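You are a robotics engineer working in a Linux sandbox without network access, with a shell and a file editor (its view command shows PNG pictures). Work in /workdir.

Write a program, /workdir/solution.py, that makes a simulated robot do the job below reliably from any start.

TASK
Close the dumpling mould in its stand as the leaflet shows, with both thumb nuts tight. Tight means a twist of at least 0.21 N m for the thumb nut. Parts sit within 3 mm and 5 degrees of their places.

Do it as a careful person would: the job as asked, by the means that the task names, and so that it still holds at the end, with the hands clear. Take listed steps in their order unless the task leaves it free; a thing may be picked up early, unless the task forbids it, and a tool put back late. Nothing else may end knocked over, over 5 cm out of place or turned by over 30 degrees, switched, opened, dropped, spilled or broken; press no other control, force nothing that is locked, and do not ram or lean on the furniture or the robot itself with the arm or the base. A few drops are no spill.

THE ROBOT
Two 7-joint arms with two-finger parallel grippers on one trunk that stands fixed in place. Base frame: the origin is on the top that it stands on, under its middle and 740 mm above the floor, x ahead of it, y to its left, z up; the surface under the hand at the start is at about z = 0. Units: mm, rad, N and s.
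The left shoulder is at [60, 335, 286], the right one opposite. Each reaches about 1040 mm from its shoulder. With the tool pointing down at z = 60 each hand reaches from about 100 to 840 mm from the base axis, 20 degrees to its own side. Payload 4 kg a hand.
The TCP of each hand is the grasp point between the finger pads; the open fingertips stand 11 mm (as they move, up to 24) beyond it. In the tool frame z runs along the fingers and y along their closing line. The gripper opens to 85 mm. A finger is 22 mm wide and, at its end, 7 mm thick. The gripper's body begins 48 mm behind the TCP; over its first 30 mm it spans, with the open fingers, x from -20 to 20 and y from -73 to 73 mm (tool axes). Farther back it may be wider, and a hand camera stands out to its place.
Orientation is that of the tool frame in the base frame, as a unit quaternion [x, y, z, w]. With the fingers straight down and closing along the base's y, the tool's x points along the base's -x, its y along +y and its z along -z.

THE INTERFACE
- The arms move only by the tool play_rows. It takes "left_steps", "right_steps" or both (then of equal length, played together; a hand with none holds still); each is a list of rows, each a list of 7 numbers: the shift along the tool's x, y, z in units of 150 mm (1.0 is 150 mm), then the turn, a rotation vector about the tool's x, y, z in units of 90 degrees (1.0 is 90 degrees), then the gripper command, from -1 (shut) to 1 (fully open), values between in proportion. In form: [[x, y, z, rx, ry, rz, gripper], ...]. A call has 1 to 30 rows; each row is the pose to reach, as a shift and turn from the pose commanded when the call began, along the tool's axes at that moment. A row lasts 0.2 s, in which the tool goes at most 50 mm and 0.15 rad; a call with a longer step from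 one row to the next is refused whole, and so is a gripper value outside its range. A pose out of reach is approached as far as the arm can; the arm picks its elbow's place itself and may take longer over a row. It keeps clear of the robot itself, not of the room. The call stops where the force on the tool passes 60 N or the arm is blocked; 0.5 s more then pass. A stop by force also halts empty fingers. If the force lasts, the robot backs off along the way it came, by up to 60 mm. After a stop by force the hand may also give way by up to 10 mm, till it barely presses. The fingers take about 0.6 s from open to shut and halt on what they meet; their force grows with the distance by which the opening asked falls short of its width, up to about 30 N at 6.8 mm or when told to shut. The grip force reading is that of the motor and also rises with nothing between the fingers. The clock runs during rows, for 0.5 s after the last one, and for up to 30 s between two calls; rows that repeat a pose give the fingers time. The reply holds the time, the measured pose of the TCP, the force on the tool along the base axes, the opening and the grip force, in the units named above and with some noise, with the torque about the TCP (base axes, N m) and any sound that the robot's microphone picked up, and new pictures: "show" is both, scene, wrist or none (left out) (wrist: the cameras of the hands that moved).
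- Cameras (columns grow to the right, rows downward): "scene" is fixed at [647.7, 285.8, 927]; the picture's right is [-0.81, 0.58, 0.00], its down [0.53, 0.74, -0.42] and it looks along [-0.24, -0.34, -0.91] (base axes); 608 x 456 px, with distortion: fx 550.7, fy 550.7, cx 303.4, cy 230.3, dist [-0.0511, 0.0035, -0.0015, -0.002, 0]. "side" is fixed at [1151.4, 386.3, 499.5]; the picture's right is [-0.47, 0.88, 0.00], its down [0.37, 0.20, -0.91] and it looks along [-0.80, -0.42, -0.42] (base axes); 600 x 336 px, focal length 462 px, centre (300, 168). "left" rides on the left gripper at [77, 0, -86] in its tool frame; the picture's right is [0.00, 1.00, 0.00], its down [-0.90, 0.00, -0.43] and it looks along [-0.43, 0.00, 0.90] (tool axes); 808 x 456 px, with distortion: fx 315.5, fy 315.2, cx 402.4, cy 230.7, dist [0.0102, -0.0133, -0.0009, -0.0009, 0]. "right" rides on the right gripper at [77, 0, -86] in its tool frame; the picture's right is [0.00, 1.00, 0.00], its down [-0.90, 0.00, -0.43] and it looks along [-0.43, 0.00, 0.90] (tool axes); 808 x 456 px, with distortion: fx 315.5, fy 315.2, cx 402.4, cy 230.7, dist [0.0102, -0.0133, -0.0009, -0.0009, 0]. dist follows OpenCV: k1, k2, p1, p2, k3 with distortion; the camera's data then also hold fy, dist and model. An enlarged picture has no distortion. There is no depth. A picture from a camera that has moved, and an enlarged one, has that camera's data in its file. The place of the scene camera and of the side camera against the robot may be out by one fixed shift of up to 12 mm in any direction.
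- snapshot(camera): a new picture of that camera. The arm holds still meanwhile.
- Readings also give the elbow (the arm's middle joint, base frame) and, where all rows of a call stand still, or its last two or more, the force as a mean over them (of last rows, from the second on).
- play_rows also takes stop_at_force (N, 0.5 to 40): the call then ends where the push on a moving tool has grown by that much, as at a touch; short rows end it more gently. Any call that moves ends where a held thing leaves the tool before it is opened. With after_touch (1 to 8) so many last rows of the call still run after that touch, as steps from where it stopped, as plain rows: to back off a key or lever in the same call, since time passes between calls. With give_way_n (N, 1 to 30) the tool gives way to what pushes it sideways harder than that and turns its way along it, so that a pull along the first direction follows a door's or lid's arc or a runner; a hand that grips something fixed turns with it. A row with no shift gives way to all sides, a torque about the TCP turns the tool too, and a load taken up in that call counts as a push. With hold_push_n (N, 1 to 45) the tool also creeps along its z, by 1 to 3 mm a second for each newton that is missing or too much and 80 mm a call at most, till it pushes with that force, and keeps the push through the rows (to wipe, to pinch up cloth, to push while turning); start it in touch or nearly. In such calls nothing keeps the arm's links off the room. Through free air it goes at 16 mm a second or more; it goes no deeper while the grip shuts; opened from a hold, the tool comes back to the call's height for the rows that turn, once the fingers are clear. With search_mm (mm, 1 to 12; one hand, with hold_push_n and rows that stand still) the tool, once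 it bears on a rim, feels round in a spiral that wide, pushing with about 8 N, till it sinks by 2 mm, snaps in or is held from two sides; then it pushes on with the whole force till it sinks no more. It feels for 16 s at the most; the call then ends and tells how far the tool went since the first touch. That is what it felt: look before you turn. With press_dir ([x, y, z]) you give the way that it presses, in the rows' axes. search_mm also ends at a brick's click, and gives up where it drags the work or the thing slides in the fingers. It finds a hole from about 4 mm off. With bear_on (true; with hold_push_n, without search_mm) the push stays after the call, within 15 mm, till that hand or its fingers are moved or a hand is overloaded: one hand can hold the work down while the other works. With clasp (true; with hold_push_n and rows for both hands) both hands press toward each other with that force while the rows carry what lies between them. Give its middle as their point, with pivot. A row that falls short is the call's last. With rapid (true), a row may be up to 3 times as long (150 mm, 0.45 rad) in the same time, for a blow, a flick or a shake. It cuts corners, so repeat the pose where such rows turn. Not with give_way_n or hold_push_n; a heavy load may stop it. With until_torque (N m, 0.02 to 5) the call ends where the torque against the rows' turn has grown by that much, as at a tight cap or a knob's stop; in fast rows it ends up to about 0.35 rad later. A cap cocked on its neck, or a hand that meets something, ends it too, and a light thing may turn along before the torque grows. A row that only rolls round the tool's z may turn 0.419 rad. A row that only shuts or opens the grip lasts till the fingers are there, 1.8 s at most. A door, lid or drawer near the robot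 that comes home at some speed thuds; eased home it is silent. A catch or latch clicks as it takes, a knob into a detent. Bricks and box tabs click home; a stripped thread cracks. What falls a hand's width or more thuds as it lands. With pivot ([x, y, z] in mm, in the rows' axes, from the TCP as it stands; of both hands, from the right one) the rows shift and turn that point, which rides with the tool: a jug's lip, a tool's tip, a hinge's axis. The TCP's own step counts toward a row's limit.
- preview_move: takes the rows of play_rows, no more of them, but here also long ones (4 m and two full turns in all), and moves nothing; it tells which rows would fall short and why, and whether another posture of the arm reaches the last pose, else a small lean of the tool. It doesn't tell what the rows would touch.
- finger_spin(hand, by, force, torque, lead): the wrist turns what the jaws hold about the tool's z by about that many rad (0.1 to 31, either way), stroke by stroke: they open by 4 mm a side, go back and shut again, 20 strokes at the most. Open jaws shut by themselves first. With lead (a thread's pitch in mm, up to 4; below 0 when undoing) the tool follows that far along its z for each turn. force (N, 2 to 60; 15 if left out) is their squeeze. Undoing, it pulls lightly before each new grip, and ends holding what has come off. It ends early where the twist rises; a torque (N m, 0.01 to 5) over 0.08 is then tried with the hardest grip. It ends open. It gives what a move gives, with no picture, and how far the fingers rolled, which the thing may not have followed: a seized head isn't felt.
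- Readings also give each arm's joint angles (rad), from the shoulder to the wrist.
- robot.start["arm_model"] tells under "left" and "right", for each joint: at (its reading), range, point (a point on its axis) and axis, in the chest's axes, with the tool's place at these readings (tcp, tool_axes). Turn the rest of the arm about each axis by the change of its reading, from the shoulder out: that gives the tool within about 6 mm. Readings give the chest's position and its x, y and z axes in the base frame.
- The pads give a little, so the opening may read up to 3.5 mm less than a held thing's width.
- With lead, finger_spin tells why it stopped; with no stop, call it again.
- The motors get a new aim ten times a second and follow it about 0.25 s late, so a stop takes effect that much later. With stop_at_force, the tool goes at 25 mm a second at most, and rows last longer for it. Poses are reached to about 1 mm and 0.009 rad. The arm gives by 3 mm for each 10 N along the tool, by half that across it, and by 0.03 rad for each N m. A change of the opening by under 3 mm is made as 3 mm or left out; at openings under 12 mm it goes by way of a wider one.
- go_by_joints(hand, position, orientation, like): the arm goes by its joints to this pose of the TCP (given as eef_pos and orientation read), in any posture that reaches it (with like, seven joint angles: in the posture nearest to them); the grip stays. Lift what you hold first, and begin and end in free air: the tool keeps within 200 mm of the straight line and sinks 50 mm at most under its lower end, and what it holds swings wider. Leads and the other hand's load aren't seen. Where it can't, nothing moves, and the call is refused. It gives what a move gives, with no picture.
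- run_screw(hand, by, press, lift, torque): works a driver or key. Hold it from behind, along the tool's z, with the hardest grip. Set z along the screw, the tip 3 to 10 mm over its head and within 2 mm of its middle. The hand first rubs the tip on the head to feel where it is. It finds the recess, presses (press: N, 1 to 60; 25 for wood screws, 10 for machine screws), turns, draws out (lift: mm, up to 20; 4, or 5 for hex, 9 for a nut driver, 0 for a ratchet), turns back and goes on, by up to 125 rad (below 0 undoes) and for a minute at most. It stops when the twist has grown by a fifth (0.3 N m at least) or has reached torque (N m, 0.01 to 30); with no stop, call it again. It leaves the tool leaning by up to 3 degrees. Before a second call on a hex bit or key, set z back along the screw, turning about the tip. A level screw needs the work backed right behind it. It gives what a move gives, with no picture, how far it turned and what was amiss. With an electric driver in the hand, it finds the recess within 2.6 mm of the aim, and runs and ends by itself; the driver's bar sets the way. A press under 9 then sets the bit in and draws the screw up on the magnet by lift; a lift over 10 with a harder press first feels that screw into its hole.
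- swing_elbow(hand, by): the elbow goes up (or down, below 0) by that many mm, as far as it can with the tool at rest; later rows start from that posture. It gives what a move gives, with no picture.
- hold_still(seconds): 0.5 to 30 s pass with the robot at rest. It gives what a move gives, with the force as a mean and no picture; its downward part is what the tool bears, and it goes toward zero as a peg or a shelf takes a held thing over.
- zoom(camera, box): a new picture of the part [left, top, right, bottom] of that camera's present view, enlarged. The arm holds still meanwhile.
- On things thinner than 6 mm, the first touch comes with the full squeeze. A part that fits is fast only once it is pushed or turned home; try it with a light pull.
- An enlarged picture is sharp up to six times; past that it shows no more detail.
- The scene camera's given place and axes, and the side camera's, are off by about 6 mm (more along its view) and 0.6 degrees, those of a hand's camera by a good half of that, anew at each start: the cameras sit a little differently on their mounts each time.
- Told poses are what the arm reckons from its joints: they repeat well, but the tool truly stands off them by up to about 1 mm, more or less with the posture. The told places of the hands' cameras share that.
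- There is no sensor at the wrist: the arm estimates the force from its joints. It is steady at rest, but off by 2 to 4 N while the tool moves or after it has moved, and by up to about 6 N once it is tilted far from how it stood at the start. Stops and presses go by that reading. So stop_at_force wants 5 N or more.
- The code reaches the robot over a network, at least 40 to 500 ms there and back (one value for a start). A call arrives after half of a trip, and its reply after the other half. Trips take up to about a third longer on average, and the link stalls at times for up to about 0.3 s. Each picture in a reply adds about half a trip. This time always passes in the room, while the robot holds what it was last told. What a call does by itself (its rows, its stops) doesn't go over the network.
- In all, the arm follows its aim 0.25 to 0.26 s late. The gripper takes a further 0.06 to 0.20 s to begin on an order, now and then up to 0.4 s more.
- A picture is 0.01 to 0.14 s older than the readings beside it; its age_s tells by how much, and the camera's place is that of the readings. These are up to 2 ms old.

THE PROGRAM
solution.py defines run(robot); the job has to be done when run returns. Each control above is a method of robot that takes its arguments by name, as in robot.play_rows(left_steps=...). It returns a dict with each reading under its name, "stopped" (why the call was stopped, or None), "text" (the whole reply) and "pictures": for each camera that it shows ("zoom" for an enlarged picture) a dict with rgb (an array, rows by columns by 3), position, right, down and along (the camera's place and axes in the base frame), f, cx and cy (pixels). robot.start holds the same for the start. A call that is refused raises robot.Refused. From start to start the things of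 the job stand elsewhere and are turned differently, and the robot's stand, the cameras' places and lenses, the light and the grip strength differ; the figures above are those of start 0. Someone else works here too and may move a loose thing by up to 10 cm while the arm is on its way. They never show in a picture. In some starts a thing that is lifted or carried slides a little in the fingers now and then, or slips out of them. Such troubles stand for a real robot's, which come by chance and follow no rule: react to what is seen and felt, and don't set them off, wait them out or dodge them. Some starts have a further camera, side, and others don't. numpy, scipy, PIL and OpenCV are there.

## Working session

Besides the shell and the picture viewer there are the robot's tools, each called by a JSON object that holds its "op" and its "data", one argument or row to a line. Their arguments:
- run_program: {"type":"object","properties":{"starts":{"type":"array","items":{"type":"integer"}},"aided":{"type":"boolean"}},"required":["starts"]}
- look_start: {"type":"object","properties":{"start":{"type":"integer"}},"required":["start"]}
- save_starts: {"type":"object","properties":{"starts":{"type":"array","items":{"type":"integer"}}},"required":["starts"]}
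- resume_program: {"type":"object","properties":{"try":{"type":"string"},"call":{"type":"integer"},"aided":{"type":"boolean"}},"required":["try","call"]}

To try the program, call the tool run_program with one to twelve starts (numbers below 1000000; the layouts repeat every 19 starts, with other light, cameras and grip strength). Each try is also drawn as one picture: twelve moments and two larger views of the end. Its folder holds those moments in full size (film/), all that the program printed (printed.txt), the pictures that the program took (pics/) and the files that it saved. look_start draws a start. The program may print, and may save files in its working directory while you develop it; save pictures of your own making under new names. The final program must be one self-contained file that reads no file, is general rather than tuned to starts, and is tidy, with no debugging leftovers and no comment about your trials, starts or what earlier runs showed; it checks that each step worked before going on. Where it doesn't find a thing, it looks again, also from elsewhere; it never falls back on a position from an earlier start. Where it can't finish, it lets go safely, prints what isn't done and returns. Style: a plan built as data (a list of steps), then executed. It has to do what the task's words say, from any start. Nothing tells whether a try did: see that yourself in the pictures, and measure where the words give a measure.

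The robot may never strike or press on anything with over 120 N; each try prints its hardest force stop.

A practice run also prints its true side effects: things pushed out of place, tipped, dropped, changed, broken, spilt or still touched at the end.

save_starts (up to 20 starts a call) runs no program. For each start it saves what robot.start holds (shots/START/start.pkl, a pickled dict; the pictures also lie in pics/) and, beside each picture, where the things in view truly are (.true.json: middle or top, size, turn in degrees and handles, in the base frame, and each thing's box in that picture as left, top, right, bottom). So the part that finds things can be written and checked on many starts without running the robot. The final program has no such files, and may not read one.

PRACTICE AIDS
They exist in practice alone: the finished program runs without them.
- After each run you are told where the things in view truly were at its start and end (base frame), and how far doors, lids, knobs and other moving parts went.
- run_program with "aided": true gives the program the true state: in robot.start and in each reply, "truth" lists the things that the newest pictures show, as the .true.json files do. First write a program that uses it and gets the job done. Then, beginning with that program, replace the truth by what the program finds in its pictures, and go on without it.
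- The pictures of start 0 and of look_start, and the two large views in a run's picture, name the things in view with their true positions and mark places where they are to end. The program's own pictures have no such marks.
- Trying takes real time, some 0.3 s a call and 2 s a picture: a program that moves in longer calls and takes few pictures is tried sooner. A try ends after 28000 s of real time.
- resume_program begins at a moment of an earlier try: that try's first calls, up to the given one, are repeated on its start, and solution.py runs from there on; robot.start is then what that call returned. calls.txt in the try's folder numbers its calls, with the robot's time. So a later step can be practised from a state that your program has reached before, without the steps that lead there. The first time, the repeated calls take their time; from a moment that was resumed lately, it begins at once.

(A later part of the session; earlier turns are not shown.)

```bash
cd /workdir/runs; grep -v best_of 024_start17/trace.txt | awk '/place\(funnel plate\) -> None/{f=1} f' | cut -c1-260 | head -95
```

```text
  [136 t179] place(funnel plate) -> None 
  [138 t181] reach(left) -> True at [300.5   18.9  144.6   82.13   0.47] q [ 0.45  0.5  -0.65  1.91  0.4   0.87  0.4 ] droop 15 gap 52.0
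  [139 t181] refresh(_, [301.  19.]) -> ((thumb nut, [297.73  20.85  -0.    -0.     0.  ]), (thumb nut, [505.73  -3.65  -0.     0.     0.  ])) 
  [139 t181] inspect(left, thumb nut, [301.  19.   0.   0.   0.]) -> [297.73  20.85  -0.    -0.     0.  ] 
  [141 t192] reach(left) -> True at [ 298.2    21.     68.2  -149.98    0.32] q [ 0.87  0.56 -0.04  2.02  0.04  0.56 -1.47] droop 0 gap 48.1
  [141 t192] approach(thumb nut by the pink half, [297.73  20.85  -0.    -0.     0.  ]) -> (left, Grasp([   0.      0.     30.16 -150.      0.  ] w30 m18 c0.0), True) 
  [142 t192] check_unmoved(left, thumb nut, [297.73  20.85  -0.    -0.     0.  ]) -> [297.79  21.13   0.01  -0.     0.  ] 
  [144 t196] feel([ 297.79   21.13   30.17 -150.      0.  ]) -> True err [ 0.11  0.17 -0.07] F [0.3, -3.9, 3.3]
  [145 t196] check_unmoved(left, thumb nut, [297.79  21.13   0.01  -0.     0.  ]) -> [297.66  21.43  -0.01   0.     0.  ] 
  [147 t198] pick(left, thumb nut, [297.73  20.85  -0.    -0.     0.  ], Grasp([   0.      0.     30.16 -150.      0.  ] w30 m18 c0.0)) -> None at [ 298.1    21.1    57.6  -149.98    0.23] q [ 0.89  0.58 -0.03  2.03  0.04  0.53 -1.47] droop 0 gap 29.9
  [149 t202] reach(left) -> True at [ 251.6   147.1   129.6  -132.1     0.26] q [ 0.78  0.21  0.03  2.33 -0.    0.61 -1.59] droop 0 gap 29.9
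  [150 t202] sight_load(left, _) -> Body([251.74 147.55  99.57  17.88   1.36]) hold [ 0.32 -0.11 30.03] [  0.69  -1.9  149.97]
  [150 t202] sight_stand(_, (Body([251.74 147.55  99.57  17.88   1.36]))) -> Fit([303.89 139.81   0.01  -7.37   0.01] q0.81 n59) 
  [151 t204] feel([ 252.8   145.69  117.02 -132.37    1.49]) -> True err [-0.2   0.31 -0.52] F [-0.9, -3.0, 3.3]
  [152 t204] sight_load(left, _) -> Body([252.11 146.65  87.12  17.88   0.16]) hold [ 0.24 -0.12 29.39] [  0.49  -1.79 149.97]
  [152 t204] sight_stand(_, (Body([252.11 146.65  87.12  17.88   0.16]))) -> Fit([303.83 139.65   0.04  -7.38   0.01] q0.80 n57) 
      [154] STOPPED stopped in row 6 (left hand): the force on the tool changed by as much as was asked; the commanded pose now lies on the row's line, as far along as th
  [154 t208] feel([ 252.71  145.6   107.18 -132.38    1.37]) -> False err [-0.41  0.2   3.22] F [-1.2, -1.9, 2.8]
      [155] STOPPED stopped in row 3 (left hand): the force on the tool changed by as much as was asked; the commanded pose now lies on the row's line, as far along as th
  [155 t209] feel([ 252.71  145.6   116.38 -132.38    1.37]) -> False err [-0.41  0.3  -5.98] F [0.0, -5.2, 0.8]
  [155 t209] insert(left, thumb nut by the pink half) !! something is in the way of the thumb nut by the pink half
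  [155 t209] place(thumb nut by the pink half) !! something is in the way of the thumb nut by the pink half
Could not start the first thumb nut: something is in the way of the thumb nut by the pink half.
  [158 t214] reach(left) -> True at [ 239.8    -0.8    59.4  -132.1     1.18] q [ 1.07  0.56  0.01  2.05 -0.03  0.54 -1.87] droop 0 gap 29.9
      [159] STOPPED stopped in row 9 (left hand): the force on the tool changed by as much as was asked; the commanded pose now lies on the row's line, as far along as th
  [159 t216] feel([ 240.22   -0.75   26.38 -132.1     1.3 ]) -> False err [-0.32  0.05  5.62] F [-0.4, -1.5, 3.9]
  [161 t219] put_down(left) -> None 
  [163 t222] reach(left) -> True at [303.9  139.4  145.   172.55   0.  ] q [ 0.55  0.26 -0.14  2.18  0.05  0.71 -0.59] droop 0 gap 39.6
  [164 t222] sight_stand(_) -> Fit([295.36 141.9    0.14  -7.81   0.  ] q0.84 n118) 
  [164 t222] confirm(left, funnel plate) -> 0.78 
  [164 t222] recover(None) -> None 
  [166 t224] reach(left) -> True at [240.1   -0.7  145.1  172.66   0.11] q [ 0.93  0.39 -0.19  1.97  0.1   0.79 -1.04] droop 1 gap 49.7
  [167 t224] refresh(_, [239.79  -0.06]) -> ((thumb nut, [239.12  -1.17   0.    -0.     0.  ])) 
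  [167 t224] inspect(left, thumb nut, [239.79  -0.06   0.01  17.88   0.08]) -> [239.12  -1.17   0.    -0.     0.  ] 
  [170 t236] reach(left) -> True at [238.6  -1.2  68.3   0.    0. ] q [ 0.52  0.71 -0.81  2.05  0.79  0.73  1.31] droop 39 gap 49.7
  [170 t236] approach(thumb nut by the pink half, [239.12  -1.17   0.    -0.     0.  ]) -> (left, Grasp([ 0.    0.   30.16  0.    0.  ] w30 m18 c0.0), True) 
  [171 t236] check_unmoved(left, thumb nut, [239.12  -1.17   0.    -0.     0.  ]) !! the thumb nut has moved
  [171 t236] pick(left, thumb nut, [239.12  -1.17   0.    -0.     0.  ], Grasp([ 0.    0.   30.16  0.    0.  ] w30 m18 c0.0)) !! the thumb nut has moved
  [171 t236] place(thumb nut by the pink half) !! the thumb nut has moved
Could not start the first thumb nut: the thumb nut has moved.
  [173 t239] recover(None) -> None 
  [176 t242] reach(left) -> True at [239.4  -1.3 144.6   0.    0. ] q [ 0.66  0.44 -0.56  1.97  0.32  0.82  1.75] droop 10 gap 59.6
  [177 t242] refresh(_, [239.12  -1.17]) -> () 
  [177 t242] inspect(left, thumb nut, [239.12  -1.17   0.    -0.     0.  ]) -> None 
    blot -> (0.80, [167.12 -29.17  20.  ]) (0.0s)
  [180 t245] reach(left) -> True at [147.1  -28.7  145.    -0.11   0.11] q [ 0.9   0.43 -0.58  1.99  0.32  0.81  1.48] droop 10 gap 70.8
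  [183 t250] reach(left) -> True at [167.2  -99.5  145.    90.08   0.26] q [ 1.25  0.5  -0.11  1.76  0.06  0.88  0.19] droop 1 gap 70.8
  [186 t254] reach(left) -> True at [237.6  -28.9  145.5  180.     0.11] q [ 1.32  0.42  0.29  1.91 -0.16  0.83 -0.95] droop 1 gap 70.8
  [189 t258] reach(left) -> True at [167.1   41.1  145.1  -90.08   0.16] q [ 1.79  0.28  0.72  2.21 -0.28  0.73 -2.45] droop 5 gap 70.8
    blot -> (0.84, [167.12 -29.17  10.  ]) (0.1s)
    locate -> (0.91, [173.17 -29.03  21.16  88.74  33.6 ]) (0.6s)
      truth [([507.0, -1.0, 9.0], 72.0, 0), ([167.0, -29.0, 9.0], -118.0, 0)] mine [167.12 -29.67  12.  ] up [-0.55 -0.06 -0.83]
  [190 t258] study(left, thumb nut, [239.12  -1.17   0.    -0.     0.  ]) -> [173.17 -29.03  21.16  88.74  33.6 ] 
  [192 t270] reach(left) -> True at [199.1  -26.7   59.3  178.56  33.5 ] q [ 0.89  0.78  0.09  1.82 -0.62  1.03 -0.33] droop 0 gap 47.6
  [192 t270] approach(thumb nut by the pink half, [173.17 -29.03  21.16  88.74  33.6 ]) -> (left, Grasp([ -0.    -0.    -8.16   0.   180.  ] w30 m18 c27.0), False) 
  [193 t270] check_unmoved(left, thumb nut, [173.17 -29.03  21.16  88.74  33.6 ]) -> [173.17 -29.03  21.16  88.74  33.6 ] 
  [195 t274] feel([177.67 -28.55  27.96 178.74  33.6 ]) -> True err [-0.67 -0.15  0.34] F [-0.2, -2.5, 3.2]
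  [196 t274] check_unmoved(left, thumb nut, [173.17 -29.03  21.16  88.74  33.6 ]) !! the thumb nut has moved
  [196 t274] pick(left, thumb nut, [173.17 -29.03  21.16  88.74  33.6 ], Grasp([ -0.    -0.    -8.16   0.   180.  ] w30 m18 c27.0)) !! the thumb nut has moved
  [196 t274] place(thumb nut by the pink half) !! the thumb nut has moved
Could not start the first thumb nut: the thumb nut has moved.
  [198 t277] recover(None) -> None 
  [200 t280] reach(left) -> True at [173.5  -29.1  144.5  179.08   0.36] q [ 1.48  0.38  0.28  1.99 -0.15  0.8  -1.09] droop 1 gap 57.5
  [201 t280] refresh(_, [173.17 -29.03]) -> ((thumb nut, [166.97 -30.08  -0.     0.     0.  ])) 
  [201 t280] inspect(left, thumb nut, [173.17 -29.03  21.16  88.74  33.6 ]) -> [166.97 -30.08  -0.     0.     0.  ] 
  [203 t284] reach(left) -> True at [177.5  -35.4   67.3  150.06  12.14] q [ 1.23  0.64  0.1   1.88 -0.25  0.82 -0.43] droop 0 gap 47.6
  [203 t284] approach(thumb nut by the pink half, [166.97 -30.08  -0.     0.     0.  ]) -> (left, Grasp([  3.45  -1.99  29.74 150.    12.  ] w30 m18 c6.6), False) 
  [204 t284] check_unmoved(left, thumb nut, [166.97 -30.08  -0.     0.     0.  ]) -> [167.09 -29.53  -0.02   0.     0.01] 
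  [206 t288] feel([170.54 -31.52  29.72 150.    12.  ]) -> True err [-0.84 -0.38  0.18] F [-0.3, -3.7, 3.1]
  [207 t288] check_unmoved(left, thumb nut, [167.09 -29.53  -0.02   0.     0.01]) -> [167.19 -29.49  -0.03   0.     0.01] 
  [209 t291] pick(left, thumb nut, [166.97 -30.08  -0.     0.     0.  ], Grasp([  3.45  -1.99  29.74 150.    12.  ] w30 m18 c6.6)) -> None at [173.7  -33.9   56.7  150.06  12.03] q [ 1.23  0.65  0.09  1.9  -0.25  0.78 -0.43] droop 0 gap 29.9
  [211 t294] reach(left) -> True at [243.2  -32.8   60.2  150.06  12.14] q [ 1.09  0.69  0.1   1.79 -0.21  0.87 -0.33] droop 0 gap 29.9
      [212] STOPPED stopped in row 10 (left hand): the force on the tool changed by as much as was asked; the commanded pose now lies on the row's line, as far along as t
  [212 t296] feel([242.88 -32.72  27.21 150.03  12.14]) -> False err [ 0.22 -0.38  3.29] F [-1.3, -4.5, 4.5]
  [214 t299] put_down(left) -> None 
  [216 t301] reach(left) -> True at [240.3  -30.5  145.1  149.84   0.11] q [ 1.21  0.42  0.15  1.9  -0.09  0.82 -0.49] droop 0 gap 49.9
  [217 t301] refresh(_, [240.17 -30.05]) -> ((thumb nut, [239.53 -31.77   0.     0.     0.  ])) 
  [217 t301] inspect(left, thumb nut, [240.17 -30.05  -0.01  -0.02   0.  ]) -> [239.53 -31.77   0.     0.     0.  ] 
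  [220 t312] reach(left) -> True at [239.2  -31.3   68.     0.     0.34] q [ 0.81  0.63 -0.43  1.96  0.42  0.64  1.64] droop 11 gap 47.1
  [220 t312] approach(thumb nut by the pink half, [239.53 -31.77   0.     0.     0.  ]) -> (left, Grasp([ 0.    0.   30.16  0.    0.  ] w30 m18 c0.0), True) 
  [221 t312] check_unmoved(left, thumb nut, [239.53 -31.77   0.     0.     0.  ]) -> [239.05 -31.67   0.03  -0.01   0.  ] 
  [223 t316] feel([239.05 -31.67  30.19  -0.01   0.  ]) -> True err [ 0.05 -0.33  0.11] F [-0.7, -2.6, 2.8]
  [224 t316] check_unmoved(left, thumb nut, [239.05 -31.67   0.03  -0.01   0.  ]) -> [239.11 -31.67   0.04  -0.01   0.01] 
  [226 t319] pick(left, thumb nut, [239.53 -31.77   0.     0.     0.  ], Grasp([ 0.    0.   30.16  0.    0.  ] w30 m18 c0.0)) -> None at [239.1  -32.1   57.5    0.11   0.46] q [ 0.81  0.65 -0.42  1.98  0.44  0.6   1.61] droop 11 gap 29.9
    preview: left hand would fall short: row 13, 14, 15 (row 13: joint 6, 7 at its end (1 is at the shoulder); short by 2.0 mm and 0.506 rad; another posture of the arm reaches the last pose)
    preview: left hand would fall short: row 12, 13, 14, 15 (row 12: joint 7 at its end (1 is at the shoulder); short by 0.0 mm and 0.855 rad; another posture of the arm reaches the last pose)
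    preview: left hand would fall short: row 18, 19, 20 (row 18: joint 6, 7 at its end (1 is at the shoulder); short by 1.0 mm and 0.489 rad; another posture of the arm reaches the last pose)
  [229 t319] reach(left) -> False at [239.1  -32.1   57.5    0.11   0.46] q [ 0.81  0.65 -0.42  1.98  0.44  0.6   1.61] droop 11 gap 29.9
  [229 t319] insert(left, thumb nut by the pink half) !! the left arm has no clear way to its goal
  [229 t319] place(thumb nut by the pink half) !! the left arm has no clear way to its goal
Could not start the first thumb nut: the left arm has no clear way to its goal.
  [232 t331] unwind() -> None [-0.88  0.25  0.05  1.21 -0.02  1.68  0.93]
  [236 t345] reach(left) -> True at [ 451.    180.5    60.2  -179.89    0.41] q [ 0.45  0.61  0.12  1.93 -0.11  0.61 -0.26] droop 0 gap 29.9
  [237 t348] feel([ 450.45  180.39   27.31 -179.89    0.42]) -> True err [ 0.35 -0.39  2.79] F [-2.0, -1.6, 8.3]
  [239 t351] put_down(left) -> None 
```

```bash
cd /workdir/runs; ls -la --time-style=full-iso 024_start*/trace.txt; for s in 0 10; do echo == $s; grep -v best_of 024_start$s/trace.txt | awk '/place\(thumb nut by the blue half\) -> None/{f=1} f' | cut -c1-700 | grep -v "^    roll 1[01]" ; done
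```

```text
-rw-r--r-- 1 agent agent  31488 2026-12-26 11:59:55.025238876 +0000 024_start0/trace.txt
-rw-r--r-- 1 agent agent  28974 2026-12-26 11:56:03.189249287 +0000 024_start10/trace.txt
-rw-r--r-- 1 agent agent  72388 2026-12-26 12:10:50.618497217 +0000 024_start17/trace.txt
-rw-r--r-- 1 agent agent 222611 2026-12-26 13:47:32.932948858 +0000 024_start7/trace.txt
== 0
  [216 t322] place(thumb nut by the blue half) -> None 
  [218 t326] reach(right) -> True at [529.9  -29.7  145.3  -51.7    0.11] q [ 0.38  0.76 -0.35  1.32  0.26  1.11  1.48] droop 7 gap 40.0
  [219 t326] sight_stand(_) -> Fit([546.13  19.64   0.    73.09   0.  ] q0.82 n61) 
  [219 t326] confirm(right, thumb nut by the pink half) -> 5.49 
  [221 t330] feel([531.   -30.12 107.49 -51.91   0.  ]) -> True err [0.7  0.32 0.31] F [0.1, 1.9, 1.5]
      [237] STOPPED stopped in row 6 (right hand): the torque grew by the amount asked; the commanded pose is now the measured one
    roll 45 z 104.5 T -0.11 0.22 F [0.7, 0.1, 3.5] q7 0.78
    T 0.04    T 0.13    T 0.11    T 0.23    T 0.26    T 0.0    T 0.2    T 0.41    T 0.29    T 0.13    T 0.25    T 0.04    T 0.2    T 0.08    T 0.34    T 0.07    T 0.2    T 0.26    T 0.18    T 0.28    T 0.39    T 0.05    T 0.08    T 0.2    T 0.22    T 0.06    T 0.05    T 0.09    T 0.03    T 0.15    T 0.14    T 0.01    T 0.15    T 0.21    T 0.07    T 0.45    T 0.06    T 0.2    T 0.21    T 0.16  [308 t521] sight_stand(_) -> Fit([546.01  19.49   0.07  73.04   0.01] q0.98 n133) 
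  [308 t521] confirm(right, thumb nut by the pink half) -> 0.65 
The thumb nut by the pink half is down, but not shown tight, at 0.16 N m.
  [308 t521] tighten(thumb nut by the pink half) -> None 
  [310 t524] reach(right) -> True at [561.1   69.3  144.7  -52.21   0.16] q [ 0.53  0.97 -0.38  0.89  0.32  1.33  1.4 ] droop 9 gap 39.7
  [311 t524] sight_stand(_) -> Fit([546.06  19.58   0.05  73.02   0.01] q0.96 n96) 
  [311 t524] confirm(right, thumb nut by the blue half) -> 5.46 
  [313 t528] feel([561.24  69.31 107.46 -51.98   0.  ]) -> True err [-0.24 -0.31 -0.86] F [1.2, 0.7, 0.7]
      [341] STOPPED stopped in row 5 (right hand): the torque grew by the amount asked; the commanded pose is now the measured one
    roll 32 z 101.3 T -0.17 -0.04 F [-1.0, 1.4, 1.9] q7 0.87
    T 0.07    T -0.03    T 0.04    T -0.08    T 0.06    T -0.01    T 0.06    T -0.19    roll 110 z 100.9 T 0.01 -0.01 F [-4.4, -2.3, 1.8] q7 -0.35
    T 0.0    T 0.19    T 0.06    T 0.3    T 0.32    T 0.15    T 0.11    T 0.19    T 0.09    T 0.13    T 0.14    T 0.09    T 0.1    T 0.15    T 0.12    T 0.15    T 0.23    T 0.23    T -0.11    T 0.1    T 0.22    T 0.31    T 0.28    T 0.36    T 0.07    T 0.3    T 0.3    T 0.22    T 0.09    T 0.31    T 0.06    T 0.2    T 0.28    T 0.13    T 0.25    T 0.01    T 0.24    T 0.2    T 0.16    T 0.21  [409 t732] sight_stand(_) -> Fit([545.44  19.67   0.06  73.05   0.01] q0.98 n136) 
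  [409 t732] confirm(right, thumb nut by the blue half) -> -0.20 
The thumb nut by the blue half is tight at 0.24 N m.
  [409 t732] tighten(thumb nut by the blue half) -> None 
  [413 t743] reach(right) -> True at [ 318.5  -659.9   380.7   153.87    0.16] q [-0.46  0.27  0.64  1.35 -0.16  1.58  0.62] droop 4 gap 40.0
== 10
  [199 t257] place(thumb nut by the blue half) -> None 
  [202 t262] reach(left) -> True at [ 381.9   117.5   145.   -154.46    0.16] q [ 0.66  0.39  0.11  1.96 -0.07  0.8  -0.96] droop 0 gap 40.0
  [203 t262] sight_stand(_) -> Fit([427.37  91.34  -0.   -29.4    0.  ] q0.73 n49) 
  [203 t262] confirm(left, thumb nut by the pink half) -> 5.72 
  [205 t265] feel([ 382.07  116.86  107.72 -154.4     0.  ]) -> True err [-0.27  0.44 -0.62] F [-1.6, 1.2, 0.0]
    T 0.22    T 0.29    T 0.24    T 0.22    T 0.28    T 0.27    T 0.21    T 0.34    T 0.19    T 0.24    T 0.06    T 0.28    T 0.23    T 0.3    T 0.13    T 0.21    T 0.13    T 0.32    T 0.11    T 0.2    T 0.04    T 0.14    T 0.07    T 0.19    T 0.4    T 0.35    T 0.1    T 0.09    T 0.16    T 0.22    T 0.05    T 0.06    T 0.2    T 0.23    T 0.18    T 0.24    T 0.19    T 0.2    T -0.02    T 0.12  [292 t450] sight_stand(_) -> Fit([427.08  91.79   0.07 -29.5    0.01] q0.96 n128) 
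  [292 t450] confirm(left, thumb nut by the pink half) -> -0.75 
The thumb nut by the pink half is down, but not shown tight, at 0.18 N m.
  [292 t450] tighten(thumb nut by the pink half) -> None 
  [294 t453] reach(left) -> True at [ 472.4    66.3   145.   -154.71    0.11] q [ 0.62  0.58  0.09  1.6  -0.06  0.96 -0.95] droop 0 gap 40.0
  [295 t453] sight_stand(_) -> Fit([427.09  92.34  -0.02 -29.6    0.  ] q0.85 n84) 
  [295 t453] confirm(left, thumb nut by the blue half) -> 5.82 
  [297 t456] feel([ 472.31   66.65  107.82 -154.6     0.  ]) -> True err [ 0.39  0.55 -0.42] F [-0.9, 0.3, -0.6]
      [335] STOPPED stopped in row 9 (left hand): the torque grew by the amount asked; the commanded pose is now the measured one
    roll 84 z 101.5 T -0.05 -0.17 F [-0.4, 0.4, 0.1] q7 0.27
    T 0.15    T 0.2    T 0.18    T 0.03    T 0.04    T 0.05    T 0.21    T 0.2    T 0.08    T 0.18    T 0.22    T 0.13    T 0.14    T 0.05    T 0.21    T 0.24    T 0.16    T 0.23    T 0.21    T 0.28    T 0.22    T 0.21    T 0.2    T 0.15    T 0.11    T 0.2    T 0.18    T 0.11    T 0.14    T 0.1    T 0.17    T 0.21    T 0.28    T 0.27    T 0.13    T 0.13    T 0.15    T 0.15    T 0.14    T 0.09  [384 t636] sight_stand(_) -> Fit([427.33  92.13   0.01 -29.59   0.01] q0.76 n103) 
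  [384 t636] confirm(left, thumb nut by the blue half) -> 0.09 
The thumb nut by the blue half is down, but not shown tight, at 0.21 N m.
  [384 t636] tighten(thumb nut by the blue half) -> None 
  [387 t642] reach(left) -> True at [ 319.9   660.1   380.1  -134.1     0.26] q [-0.55  0.26  0.49  1.34 -0.12  1.57  0.23] droop 2 gap 40.0
```

```bash
cd /workdir/dev; wc -l src/*.py; cat build.sh; cat devlog.py; cat notight.py; cat ed.py
```

```text
  194 src/1_geometry.py
  147 src/2_shapes.py
  301 src/3_vision.py
  303 src/4_arms.py
  629 src/5_cell.py
   58 src/6_plan.py
 1632 total
#!/bin/bash
# build.sh [final | dev [extra files]]
cd /workdir/dev; mode=$1; shift
if [ "$mode" = final ]; then cat src/*.py > ../solution.py; else cat src/*.py "$@" devlog.py > ../solution.py; fi
python3 -m py_compile ../solution.py && wc -l ../solution.py; python3 -m pyflakes ../solution.py 2>/dev/null
# ---- development only
import pickle as _pk, time as _time
np.set_printoptions(suppress=True,precision=2,linewidth=200)
_LOG=[]
def _show(F): return np.r_[F[:3,3],yaw_of(F)/DEG,tilt_of(F)/DEG]
class _Spy:
    def __init__(s,r): s._r=r; s.start=r.start; s.Refused=r.Refused; s.state={k:v for k,v in r.start.items() if k not in('pictures','text','truth')}; s.n=0; s.t=0; s.old={}
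    def resume(s,run,upto):
        import glob
        folder=glob.glob(f'/workdir/runs/{run}*')[0]
        L=_pk.load(open(folder+'/log.pkl','rb'))
        s.start=_pk.load(open(folder+'/start.pkl','rb')) if glob.glob(folder+'/start.pkl') else _pk.load(open('/workdir/shots/'+folder.split('start')[-1]+'/start.pkl','rb'))
        s.old={d['n']:d for d in L if d['n']<=upto}
    def __getattr__(s,name):
        f=getattr(s._r,name)
        def g(**kw):
            if s.n+1 in s.old:
                d=s.old[s.n+1]; assert d['call']==name,(d['n'],d['call'],name)
                r=dict(d['state'],stopped=d['stopped'],text=d['text'] or '',truth=d['truth'],pictures={c:dict(p,rgb=cv2.imdecode(np.frombuffer(p['rgb'],np.uint8),1)) for c,p in d.get('pictures',{}).items()})
                if s.n+1==len(s.old): print('======== live from here')
            else: r=f(**kw)
            s.n+=1; s.t=r.get('t',s.t)
            if 'left_eef_pos' in r: s.state={k:v for k,v in r.items() if k not in('pictures','text','truth')}
            d={'call':name,'n':s.n,'kw':kw,'state':s.state,'stopped':r.get('stopped'),'truth':r.get('truth'),'text':r.get('text') if name!='play_rows' or r.get('stopped') or 'sound' in r.get('text','') or 'reach' in r.get('text','') else None}
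            if r.get('pictures'):
                d['tag']=s.n; d['pictures']={c:dict(p,rgb=cv2.imencode('.png',p['rgb'])[1].tobytes()) for c,p in r['pictures'].items()}
            _LOG.append(d)
            if r.get('stopped'): print(f'      [{s.n}] STOPPED',r['stopped'][:150])
            for k in r:
                if 'sound' in k or 'heard' in k: print(f'      [{s.n}] {k}',r[k])
            return r
        return g
_SPY=[None]
def _fmt(x):
    if isinstance(x,Arm): return x.hand
    if isinstance(x,(Shape,Part)): return x.name
    if isinstance(x,Fit): return f'Fit({_show(x.frame)} q{x.quality:.2f} n{x.count})'
    if isinstance(x,Grasp): return f'Grasp({_show(x.tool@DOWN)} w{x.width} m{x.margin} c{x.cost:.1f})'
    if isinstance(x,Body): return f'Body({_show(x.frame)})'
    if isinstance(x,np.ndarray): return str(_show(x if x[2,2]>0 else x@DOWN)) if x.shape==(4,4) else str(x)
    if isinstance(x,(list,tuple)): return '('+', '.join(_fmt(v) for v in x)+')'
    if isinstance(x,(float,np.floating)): return f'{x:.2f}'
    if isinstance(x,(int,str,bool,np.bool_)) or x is None: return str(x)
    return '_'
def _trace(cls,name,after=None):
    f=getattr(cls,name,None)
    if f is None: return
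    def g(self,*a,**k):
        s=_SPY[0]; args=', '.join(_fmt(x) for x in (a[:1] if name=='reach' else a))
        try: r=f(self,*a,**k)
        except Trouble as e:
            print(f'  [{s.n} t{s.t:.0f}] {name}({args}) !! {e}'); raise
        print(f'  [{s.n} t{s.t:.0f}] {name}({args}) -> {_fmt(r)}', after(self,*a) if after else '')
        return r
    setattr(cls,name,g)
def _arm(c,arm,*a): return f'at {_show(arm.tool@DOWN)} q {arm.joints} droop {arm.chain.droop(arm.joints):.0f} gap {arm.gap}'
_trace(Cell,'find_leaflet')
_trace(Cell,'look_over',lambda c,_:_fmt(c.stand)+_fmt(c.loose))
_trace(Cell,'reach',_arm)
_trace(Cell,'calibrate',lambda c,arm:f'{arm.mount[:3]} {arm.mount[3:]/DEG} {_fmt(c.stand)}')
for _n in('sight_stand','refresh','inspect','approach','put_down','confirm','recover','place','insert','tighten','study','check_unmoved','overview','spot'): _trace(Cell,_n)
_trace(Cell,'pick',_arm)
_trace(Arm,'unwind',lambda a:f'{a.joints}')
_cf=Arm.can_follow
def _c(arm,p):
    r=_cf(arm,p)
    if not r: print('    preview:',_LOG[-1]['text'][-260:])
    return r
Arm.can_follow=_c
_trace(Cell,'sight_load',lambda c,arm,v:f'hold {untwist(arm.load.hold@DOWN)[:3]} {untwist(DOWN@arm.load.hold)[3:]/DEG}')
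_trace(Arm,'feel',lambda arm,t,*a:f'err {arm.tool[:3,3]-t[:3,3]} F {_SPY[0].state[arm.hand+"_force"]}')
for _n in('locate','blot','best_of'):
    def _w(f,_n=_n):
        def g(*a):
            t=_time.process_time(); r=f(*a)
            print(f'    {_n} -> {_fmt(r)} ({_time.process_time()-t:.1f}s)')
            if _n=='locate':
                tr=[d['truth'] for d in _LOG if d.get('truth')]
                if tr: print('      truth',[(x['centre'],x['yaw'],x['tilt']) for x in tr[-1] if x['name'][:4]==a[0].name[:4]],'mine',apply(r[1],a[0].solids[0].middle),'up',r[1][:3,2])
            return r
        return g
    globals()[_n]=_w(globals()[_n])
for _n in ('look_over','place','tighten','recover'):
    PLAN[:]=[s._replace(action=getattr(Cell,_n)) if s.action.__name__==_n else s for s in PLAN]
_roll=Arm.roll
def _r(arm,angle,**k):
    h=heading(arm.tool); t=arm.torque; r=_roll(arm,angle,**k)
    if abs(angle)>.2: print(f'    roll {wrap(h-heading(arm.tool))/DEG:.0f} z {arm.tool[2,3]:.1f} T {t} {arm.torque} F {_SPY[0].state[arm.hand+"_force"]} q7 {arm.joints[6]:.2f}')
    else: print(f'    T {arm.torque}',end='')
    return r
Arm.roll=_r
_run=run
def run(robot):
    _SPY[0]=_Spy(robot); t0=_time.process_time()
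    if 'RESUME' in globals(): _SPY[0].resume(*RESUME)
    _pk.dump(_SPY[0].start,open('start.pkl','wb'))
    import contextlib, io, sys
    out=open('trace.txt','w',buffering=1)
    try:
        with contextlib.redirect_stdout(out): _run(_SPY[0])
    finally:
        out.close(); print(''.join(l for l in open('trace.txt') if not l.startswith(' ')),end='')
        print('cpu',round(_time.process_time()-t0),'calls',_SPY[0].n)
        _pk.dump(_LOG,open('log.pkl','wb'))

PLAN[:]=PLAN[:6]
ATTEMPTS=5
def sub(path, old, new, count=1):
    path='/workdir/dev/'+path
    s=open(path).read(); assert old in s, (path, old); open(path,'w').write(s.replace(old,new,count))
def between(path, a, b, new):
    path='/workdir/dev/'+path
    s=open(path).read(); i=s.index(a); j=s.index(b,i); open(path,'w').write(s[:i]+new+s[j:])
G,S,V,A,C,P=('src/'+n+'.py' for n in('1_geometry','2_shapes','3_vision','4_arms','5_cell','6_plan'))
```

```bash
cd /workdir/dev; cat src/1_geometry.py src/2_*.py
```

```text
"""Close the dumpling mould in its stand and tighten both thumb nuts.

The parts are found by their colours and placed by fitting their outlines to
pictures from the hand cameras, which are first calibrated on the stand.
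Lengths are in mm, angles in rad; a pose is a 4 x 4 matrix in the base frame.
"""
import itertools
import math
from collections import namedtuple
from dataclasses import dataclass
from functools import cached_property, lru_cache

import cv2
import numpy as np
from numpy.linalg import inv, norm
from scipy.ndimage import gaussian_filter
from scipy.optimize import least_squares
from scipy.spatial.transform import Rotation

DEG = math.pi / 180
DOWN = np.diag([-1.0, 1.0, -1.0, 1.0])
HALF_TURN = np.diag([-1.0, -1.0, 1.0, 1.0])


class Trouble(Exception):
    """Something went wrong that a fresh attempt at the step may mend."""


# ---------------------------------------------------------------- geometry

def pose(x=0.0, y=0.0, z=0.0, yaw=0.0):
    c, s = math.cos(yaw), math.sin(yaw)
    return np.array([[c, -s, 0, x], [s, c, 0, y], [0, 0, 1, z], [0, 0, 0, 1.0]])


def twist(six):
    """The pose made of a shift and a rotation vector."""
    result = pose(*six[:3])
    result[:3, :3] = Rotation.from_rotvec(six[3:]).as_matrix()
    return result


def untwist(frame):
    return np.r_[frame[:3, 3], Rotation.from_matrix(frame[:3, :3]).as_rotvec()]


def turn(x=0.0, y=0.0, z=0.0):
    return twist([0, 0, 0, x, y, z])


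def apply(frame, points):
    return np.asarray(points, float) @ frame[:3, :3].T + frame[:3, 3]


def wrap(angle):
    return (angle + math.pi) % (2 * math.pi) - math.pi


def yaw_of(frame):
    return math.atan2(frame[1, 0] - frame[0, 1], frame[0, 0] + frame[1, 1])


def tilt_of(frame):
    return math.acos(np.clip(frame[2, 2], -1, 1))


def apart(a, b):
    """Distance between two poses, seen from above."""
    return norm(a[:2, 3] - b[:2, 3])


def ring(x, y, z, radius, count):
    angles = np.arange(count) * 2 * math.pi / count
    return [(x + radius * math.cos(a), y + radius * math.sin(a), z) for a in angles]


def border(half_x, half_y, z, count_x, count_y):
    """Points round a level rectangle."""
    xs, ys = np.linspace(-half_x, half_x, count_x), np.linspace(-half_y, half_y, count_y)
    return [(x, y, z) for x in xs for y in ys if abs(x) == half_x or abs(y) == half_y]


class Solid:
    """An upright box, or the cylinder within it, in the frame of its owner."""

    def __init__(self, xs, ys, zs, cylinder=False):
        self.low, self.high = np.array([sorted(xs), sorted(ys), sorted(zs)], float).T
        self.middle, self.half = (self.low + self.high) / 2, (self.high - self.low) / 2
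        self.cylinder = cylinder

    def grown(self, margin):
        return Solid(*zip(self.low - margin, self.high + margin), self.cylinder)

    @cached_property
    def corners(self):
        if self.cylinder:
            return np.vstack([ring(*self.middle[:2], z, self.half[0], 20) for z in (self.low[2], self.high[2])])
        return np.array(list(itertools.product(*zip(self.low, self.high))))

    def grid(self, spacing):
        """Points all over the surface."""
        counts = np.ceil(2 * self.half / spacing).astype(int) + 1
        unit = np.array(list(itertools.product(*[np.linspace(-1, 1, n) for n in counts])))
        unit = unit[np.abs(unit).max(1) == 1]
        if self.cylinder:
            unit[:, :2] /= np.maximum(norm(unit[:, :2], axis=1), 1)[:, None]
        return self.middle + unit * self.half

    def distance(self, points):
        out = np.abs(points - self.middle) - self.half
        if self.cylinder:
            out = np.c_[norm(points[:, :2] - self.middle[:2], axis=1) - self.half[0], out[:, 2]]
        return norm(np.maximum(out, 0), axis=1) + np.minimum(out.max(1), 0)

    def hides(self, eye, points):
        rays = points - eye
        rays[np.abs(rays) < 1e-9] = 1e-9
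        a, b = (self.low - eye) / rays, (self.high - eye) / rays
        enter, leave = np.minimum(a, b).max(1), np.maximum(a, b).min(1)
        if self.cylinder:
            offset, flat = eye[:2] - self.middle[:2], (rays[:, :2] ** 2).sum(1)
            nearest = -(rays[:, :2] @ offset) / flat
            chord = nearest ** 2 - (offset @ offset - self.half[0] ** 2) / flat
            chord = np.where(chord > 0, np.sqrt(np.abs(chord)), -1.0)
            enter, leave = np.maximum(enter, nearest - chord), np.minimum(leave, nearest + chord)
        return np.maximum(enter, 0) < np.minimum(leave, 1 - 1.0 / norm(rays, axis=1)) - 0.003


Body = namedtuple("Body", "frame solids")


def grown(bodies, margin):
    return [Body(frame, [solid.grown(margin) for solid in solids]) for frame, solids in bodies]


def clearance(points, bodies):
    """The least distance from the points to the bodies."""
    least = math.inf
    for frame, solids in bodies:
        local = apply(inv(frame), points)
        least = min(least, *(solid.distance(local).min() for solid in solids))
    return least


def rod(x, radius, zs):
    return Solid((x - radius, x + radius), (-radius, radius), zs, cylinder=True)


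# Edges are arrays whose rows hold a point and the direction of the edge there.

def line(a, b, spacing):
    a, b = np.array(a, float), np.array(b, float)
    length = norm(b - a)
    along = np.linspace(1.5, length - 1.5, max(2, round(length / spacing)))[:, None]
    return np.c_[a + along * (b - a) / length, np.tile((b - a) / length, (len(along), 1))]


def rectangle(x, y, z, half_x, half_y, spacing):
    corners = [(x + i * half_x, y + j * half_y, z) for i, j in ((-1, -1), (1, -1), (1, 1), (-1, 1))]
    return np.vstack([line(corners[k - 1], corners[k], spacing) for k in range(4)])


def circle(x, z, radius, count):
    out = np.array(ring(0, 0, 0, 1, count))
    return np.c_[out * radius + (x, 0, z), np.cross((0, 0, 1), out)]


def outline(box, rounding, eye, spacing):
    """The silhouette of a box with rounded edges, running anticlockwise as seen."""
    half, lines = box.half - rounding, []
    for k, a, b in itertools.product(range(3), (-1, 1), (-1, 1)):
        along, first, second = np.roll(np.eye(3), -k, axis=0) * [[1], [a], [b]]
        middle = box.middle + (first + second) * half
        sight = eye - middle
        if (sight @ first > rounding) == (sight @ second > rounding):
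            continue
        out = np.cross(along, sight)
        out *= np.sign(out @ (first + second)) / norm(out)
        along = along * np.sign(np.cross(along, sight) @ out) * (half[k] - rounding / 2)
        lines.append(line(middle + rounding * out - along, middle + rounding * out + along, spacing))
    return np.vstack(lines)


def flanks(cylinder, eye, spacing):
    """The two straight sides of a cylinder's silhouette."""
    sight = eye[:2] - cylinder.middle[:2]
    spread = math.acos(min(1.0, cylinder.half[0] / norm(sight)))
    lines = []
    for angle in math.atan2(sight[1], sight[0]) + np.array([-spread, spread]):
        xy = cylinder.middle[:2] + cylinder.half[0] * np.array([math.cos(angle), math.sin(angle)])
        lines.append(line((*xy, cylinder.low[2]), (*xy, cylinder.high[2]), spacing))
    return np.vstack(lines)


# ---------------------------------------------------------------- the things
# Each thing's frame lies in the middle of its underside. The stand's x runs
# from the pink mark to the blue one; a half's x points out of its cavity.

FLOOR, RIM, SHOULDER, STUD_TOP = 14.0, 25.2, 66.0, 82.0
STUD_X, PLATE_THICKNESS, HALF_THICKNESS = 52.0, 6.0, 26.0
LEAFLET_SLANT = 62 * DEG
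NUT_WIDTH = 30
CLOCK = np.arange(12) * 30 * DEG

BASE = Solid((-85, 85), (-60, 60), (0, FLOOR))
BLOCK = Solid((-13, 13), (-26, 26), (0, 52))
SLAB = Solid((-68, 68), (-28, 28), (0, PLATE_THICKNESS))
KNURL = rod(0, 14.6, (5, 17))
STUDS = [rod(x, 4, (SHOULDER, STUD_TOP - 1)) for x in (-STUD_X, STUD_X)]
MARKS = {"pink": (-16, -46), "blue": (16, -46)}
POSTS = [rod(x, 8, (FLOOR, STUD_TOP)) for x in (-STUD_X, STUD_X)]

TABLE = Body(np.eye(4), [Solid((-2000, 2000), (-2000, 2000), (-100, 0))])

# A way to pinch a part: the point between the pads with the turn of the hand, the part's width
# there, how far the fingertips go beyond the point, and whether it can be seated when held so.
Pinch = namedtuple("Pinch", "frame width reach cost seats")


@dataclass(frozen=True, eq=False)
class Shape:
    """What is known beforehand about a kind of thing."""

    name: str
    solids: list        # the room that it takes up, its main solid first
    edges: callable     # its edges as seen from a point
    probes: list        # (colour, weight, points) groups that tell where it may stand
    period: float       # the turn after which it looks the same, 0 for a round thing
    colour: str = None
    figure: list = ()   # solids that make up its silhouette
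    pinches: list = ()
    twins: list = ()    # other poses in which it looks much the same from above
    is_half: bool = False

    @cached_property
    def points(self):
        return np.vstack([solid.grid(7) for solid in self.solids])


def stand_edges(eye):
    edges = [outline(BASE, 4.1, eye, 4), rectangle(0, 0, RIM, 26.8, 26.8, 5),
             rectangle(0, 0, RIM, 32.7, 32.7, 5)]
    edges += [rectangle(x, y, FLOOR, 13, 8, 3) for x, y in MARKS.values()]
    for stud in STUDS:
        edges += [circle(stud.middle[0], SHOULDER, 8, 20), flanks(stud, eye, 4)]
    return np.vstack(edges)


def half_edges(eye):
    edges = outline(BLOCK, 1.25, eye, 1.5)
    x, y, z = edges[:, 0], np.abs(edges[:, 1]), edges[:, 2]
    return edges[~((x > 11) & (((y < 16) & (z > 50)) | ((y > 18.5) & (y < 24))))]


def plate_edges(eye):
    return np.vstack([rectangle(0, 0, 5.8, 68, 28, 4), circle(-STUD_X, 5.8, 4.9, 24),
                      circle(STUD_X, 5.8, 4.9, 24), circle(0, 32, 21, 20),
                      circle(0, 32, 18, 20), circle(0, 25, 10.9, 20)])


def nut_edges(eye):
    if eye[2] < 0:
        return np.vstack([circle(0, 5.4, 14, 40), circle(0, -0.2, 9, 48), circle(0, -0.2, 4.35, 16)])
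    return np.vstack([circle(0, 17.2, 14, 48), circle(0, 17.2, 4.35, 32)])


def half_shape(colour):
    probes = [(colour, 2.0, border(10, 23, 4, 2, 3) + border(10, 23, 49, 2, 2)),
              ("table", 0.3, border(35, 48, 0, 3, 4))]
    figure = [Solid((-13, -1), (-26, 26), (0, 52)), Solid((-13, 13), (-26, 26), (0, 24))]
    figure += [Solid((-13, x), (side * y, side * 26), (0, 52)) for x, y in ((5, 10), (13, 15)) for side in (-1, 1)]
    pinches = [Pinch(pose(0, 0, 26, yaw), 52, 6, 0, True) for yaw in CLOCK[::6]]
    pinches += [Pinch(pose(0, y, 26, yaw), 27, 9, 1.5, False) for y in (-14, 14) for yaw in CLOCK[3::6]]
    return Shape(f"{colour} half", [BLOCK], half_edges, probes, math.pi, colour, figure, pinches, [HALF_TURN], True)


def on_leaflet(xs, heights):
    return [(x, h * math.cos(LEAFLET_SLANT), h * math.sin(LEAFLET_SLANT)) for x in xs for h in heights]


STAND = Shape(
    "stand",
    [Solid((-82, 82), (-57, 57), (0, FLOOR - 0.5)), Solid((-32.2, 32.2), (-32.2, 32.2), (0, RIM - 0.5))]
    + [rod(x, 7.8, (0, SHOULDER - 0.3)) for x in (-STUD_X, STUD_X)]
    + [rod(x, 3.5, (0, STUD_TOP)) for x in (-STUD_X, STUD_X)],
    stand_edges,
    [("dark", 1.0, border(79, 54, 12, 6, 5)), ("table", 0.7, border(95, 70, 6, 6, 5))],
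    math.pi)
PINK, BLUE = half_shape("pink"), half_shape("blue")
PLATE = Shape(
    "funnel plate",
    [Solid((-68, 68), (-28, 28), (0, 5.5)), rod(0, 20.7, (0, 24.5))],
    plate_edges,
    [("light", 1.0, border(64, 24, 6, 7, 3)), ("table", 1.0, border(75, 35, 5, 7, 4))],
    math.pi, "light", [SLAB, rod(0, 21, (0, 32))],
    [Pinch(pose(0, 0, 21, yaw), 42, 10, 0.8 * abs(math.cos(yaw)), True) for yaw in CLOCK])
NUT = Shape(
    "thumb nut", [KNURL, rod(0, 9, (0, 5))], nut_edges,
    [("brass", 1.0, ring(0, 0, 16, 10.5, 12)), ("table", 0.7, ring(0, 0, 10, 23, 12))],
    0, "brass", [KNURL, rod(0, 9, (0, 5))],
    [Pinch(pose(0, 0, 11, yaw), NUT_WIDTH, 4, 0, True) for yaw in CLOCK],
    [pose(z=17) @ DOWN])
LEAFLET = Shape(
    "leaflet", [Solid((-220, 220), (0, 110), (0, 305))], None,
    [("table", 1.0, [(x, -14, 0) for x in np.linspace(-195, 195, 9)]),
     ("table", 0.3, [(x, y, 0) for x in (-226, 226) for y in (0, 15)]),
     ("light", 1.0, on_leaflet(np.linspace(-198, 198, 9), (12, 146, 262))),
     ("dark", 1.0, on_leaflet((74, 174), (32,)) + on_leaflet((74, 124, 174), (106,))
      + on_leaflet((-66, -6, 14), (52,)))],
    2 * math.pi)


def body(shape, frame):
    """A thing's solids at its place."""
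    if shape is LEAFLET:
        frame = frame @ turn(x=LEAFLET_SLANT - math.pi / 2)
    return Body(frame, shape.solids)


def finger_tip(opening):
    """How far the fingertips stand beyond the TCP."""
    return 24 - 54 * (1 - math.sqrt(1 - ((opening / 2 - 5) / 57) ** 2))


def gripper(opening):
    """The gripper's solids in the tool frame."""
    inner, tip = opening / 2, finger_tip(opening)
    solids = [Solid((-21, 21), (-42, 42), (-80, -47))]
    for side in (-1, 1):
        for half_x, ys, zs in ((11, (0.3, 7.5), (-38, 0)), (9, (7, 14), (-38, -11)),
                               (14, (-2, 24), (-60, -37)), (16, (10, 42), (-85, -44))):
            solids.append(Solid((-half_x, half_x), [side * (inner + y) for y in ys], np.add(zs, tip)))
    return solids


WRIST = [Solid((45, 100), (-25, 25), (-125, -66)), Solid((30, 100), (-50, 50), (-210, -125)),
         rod(0, 55, (-370, -80))]
MAST = [Solid((-200, 25), (-35, 35), (0, 900)), rod(55, 70, (0, 130))]
COLUMN = [rod(0, 70, (0, 450))]
```

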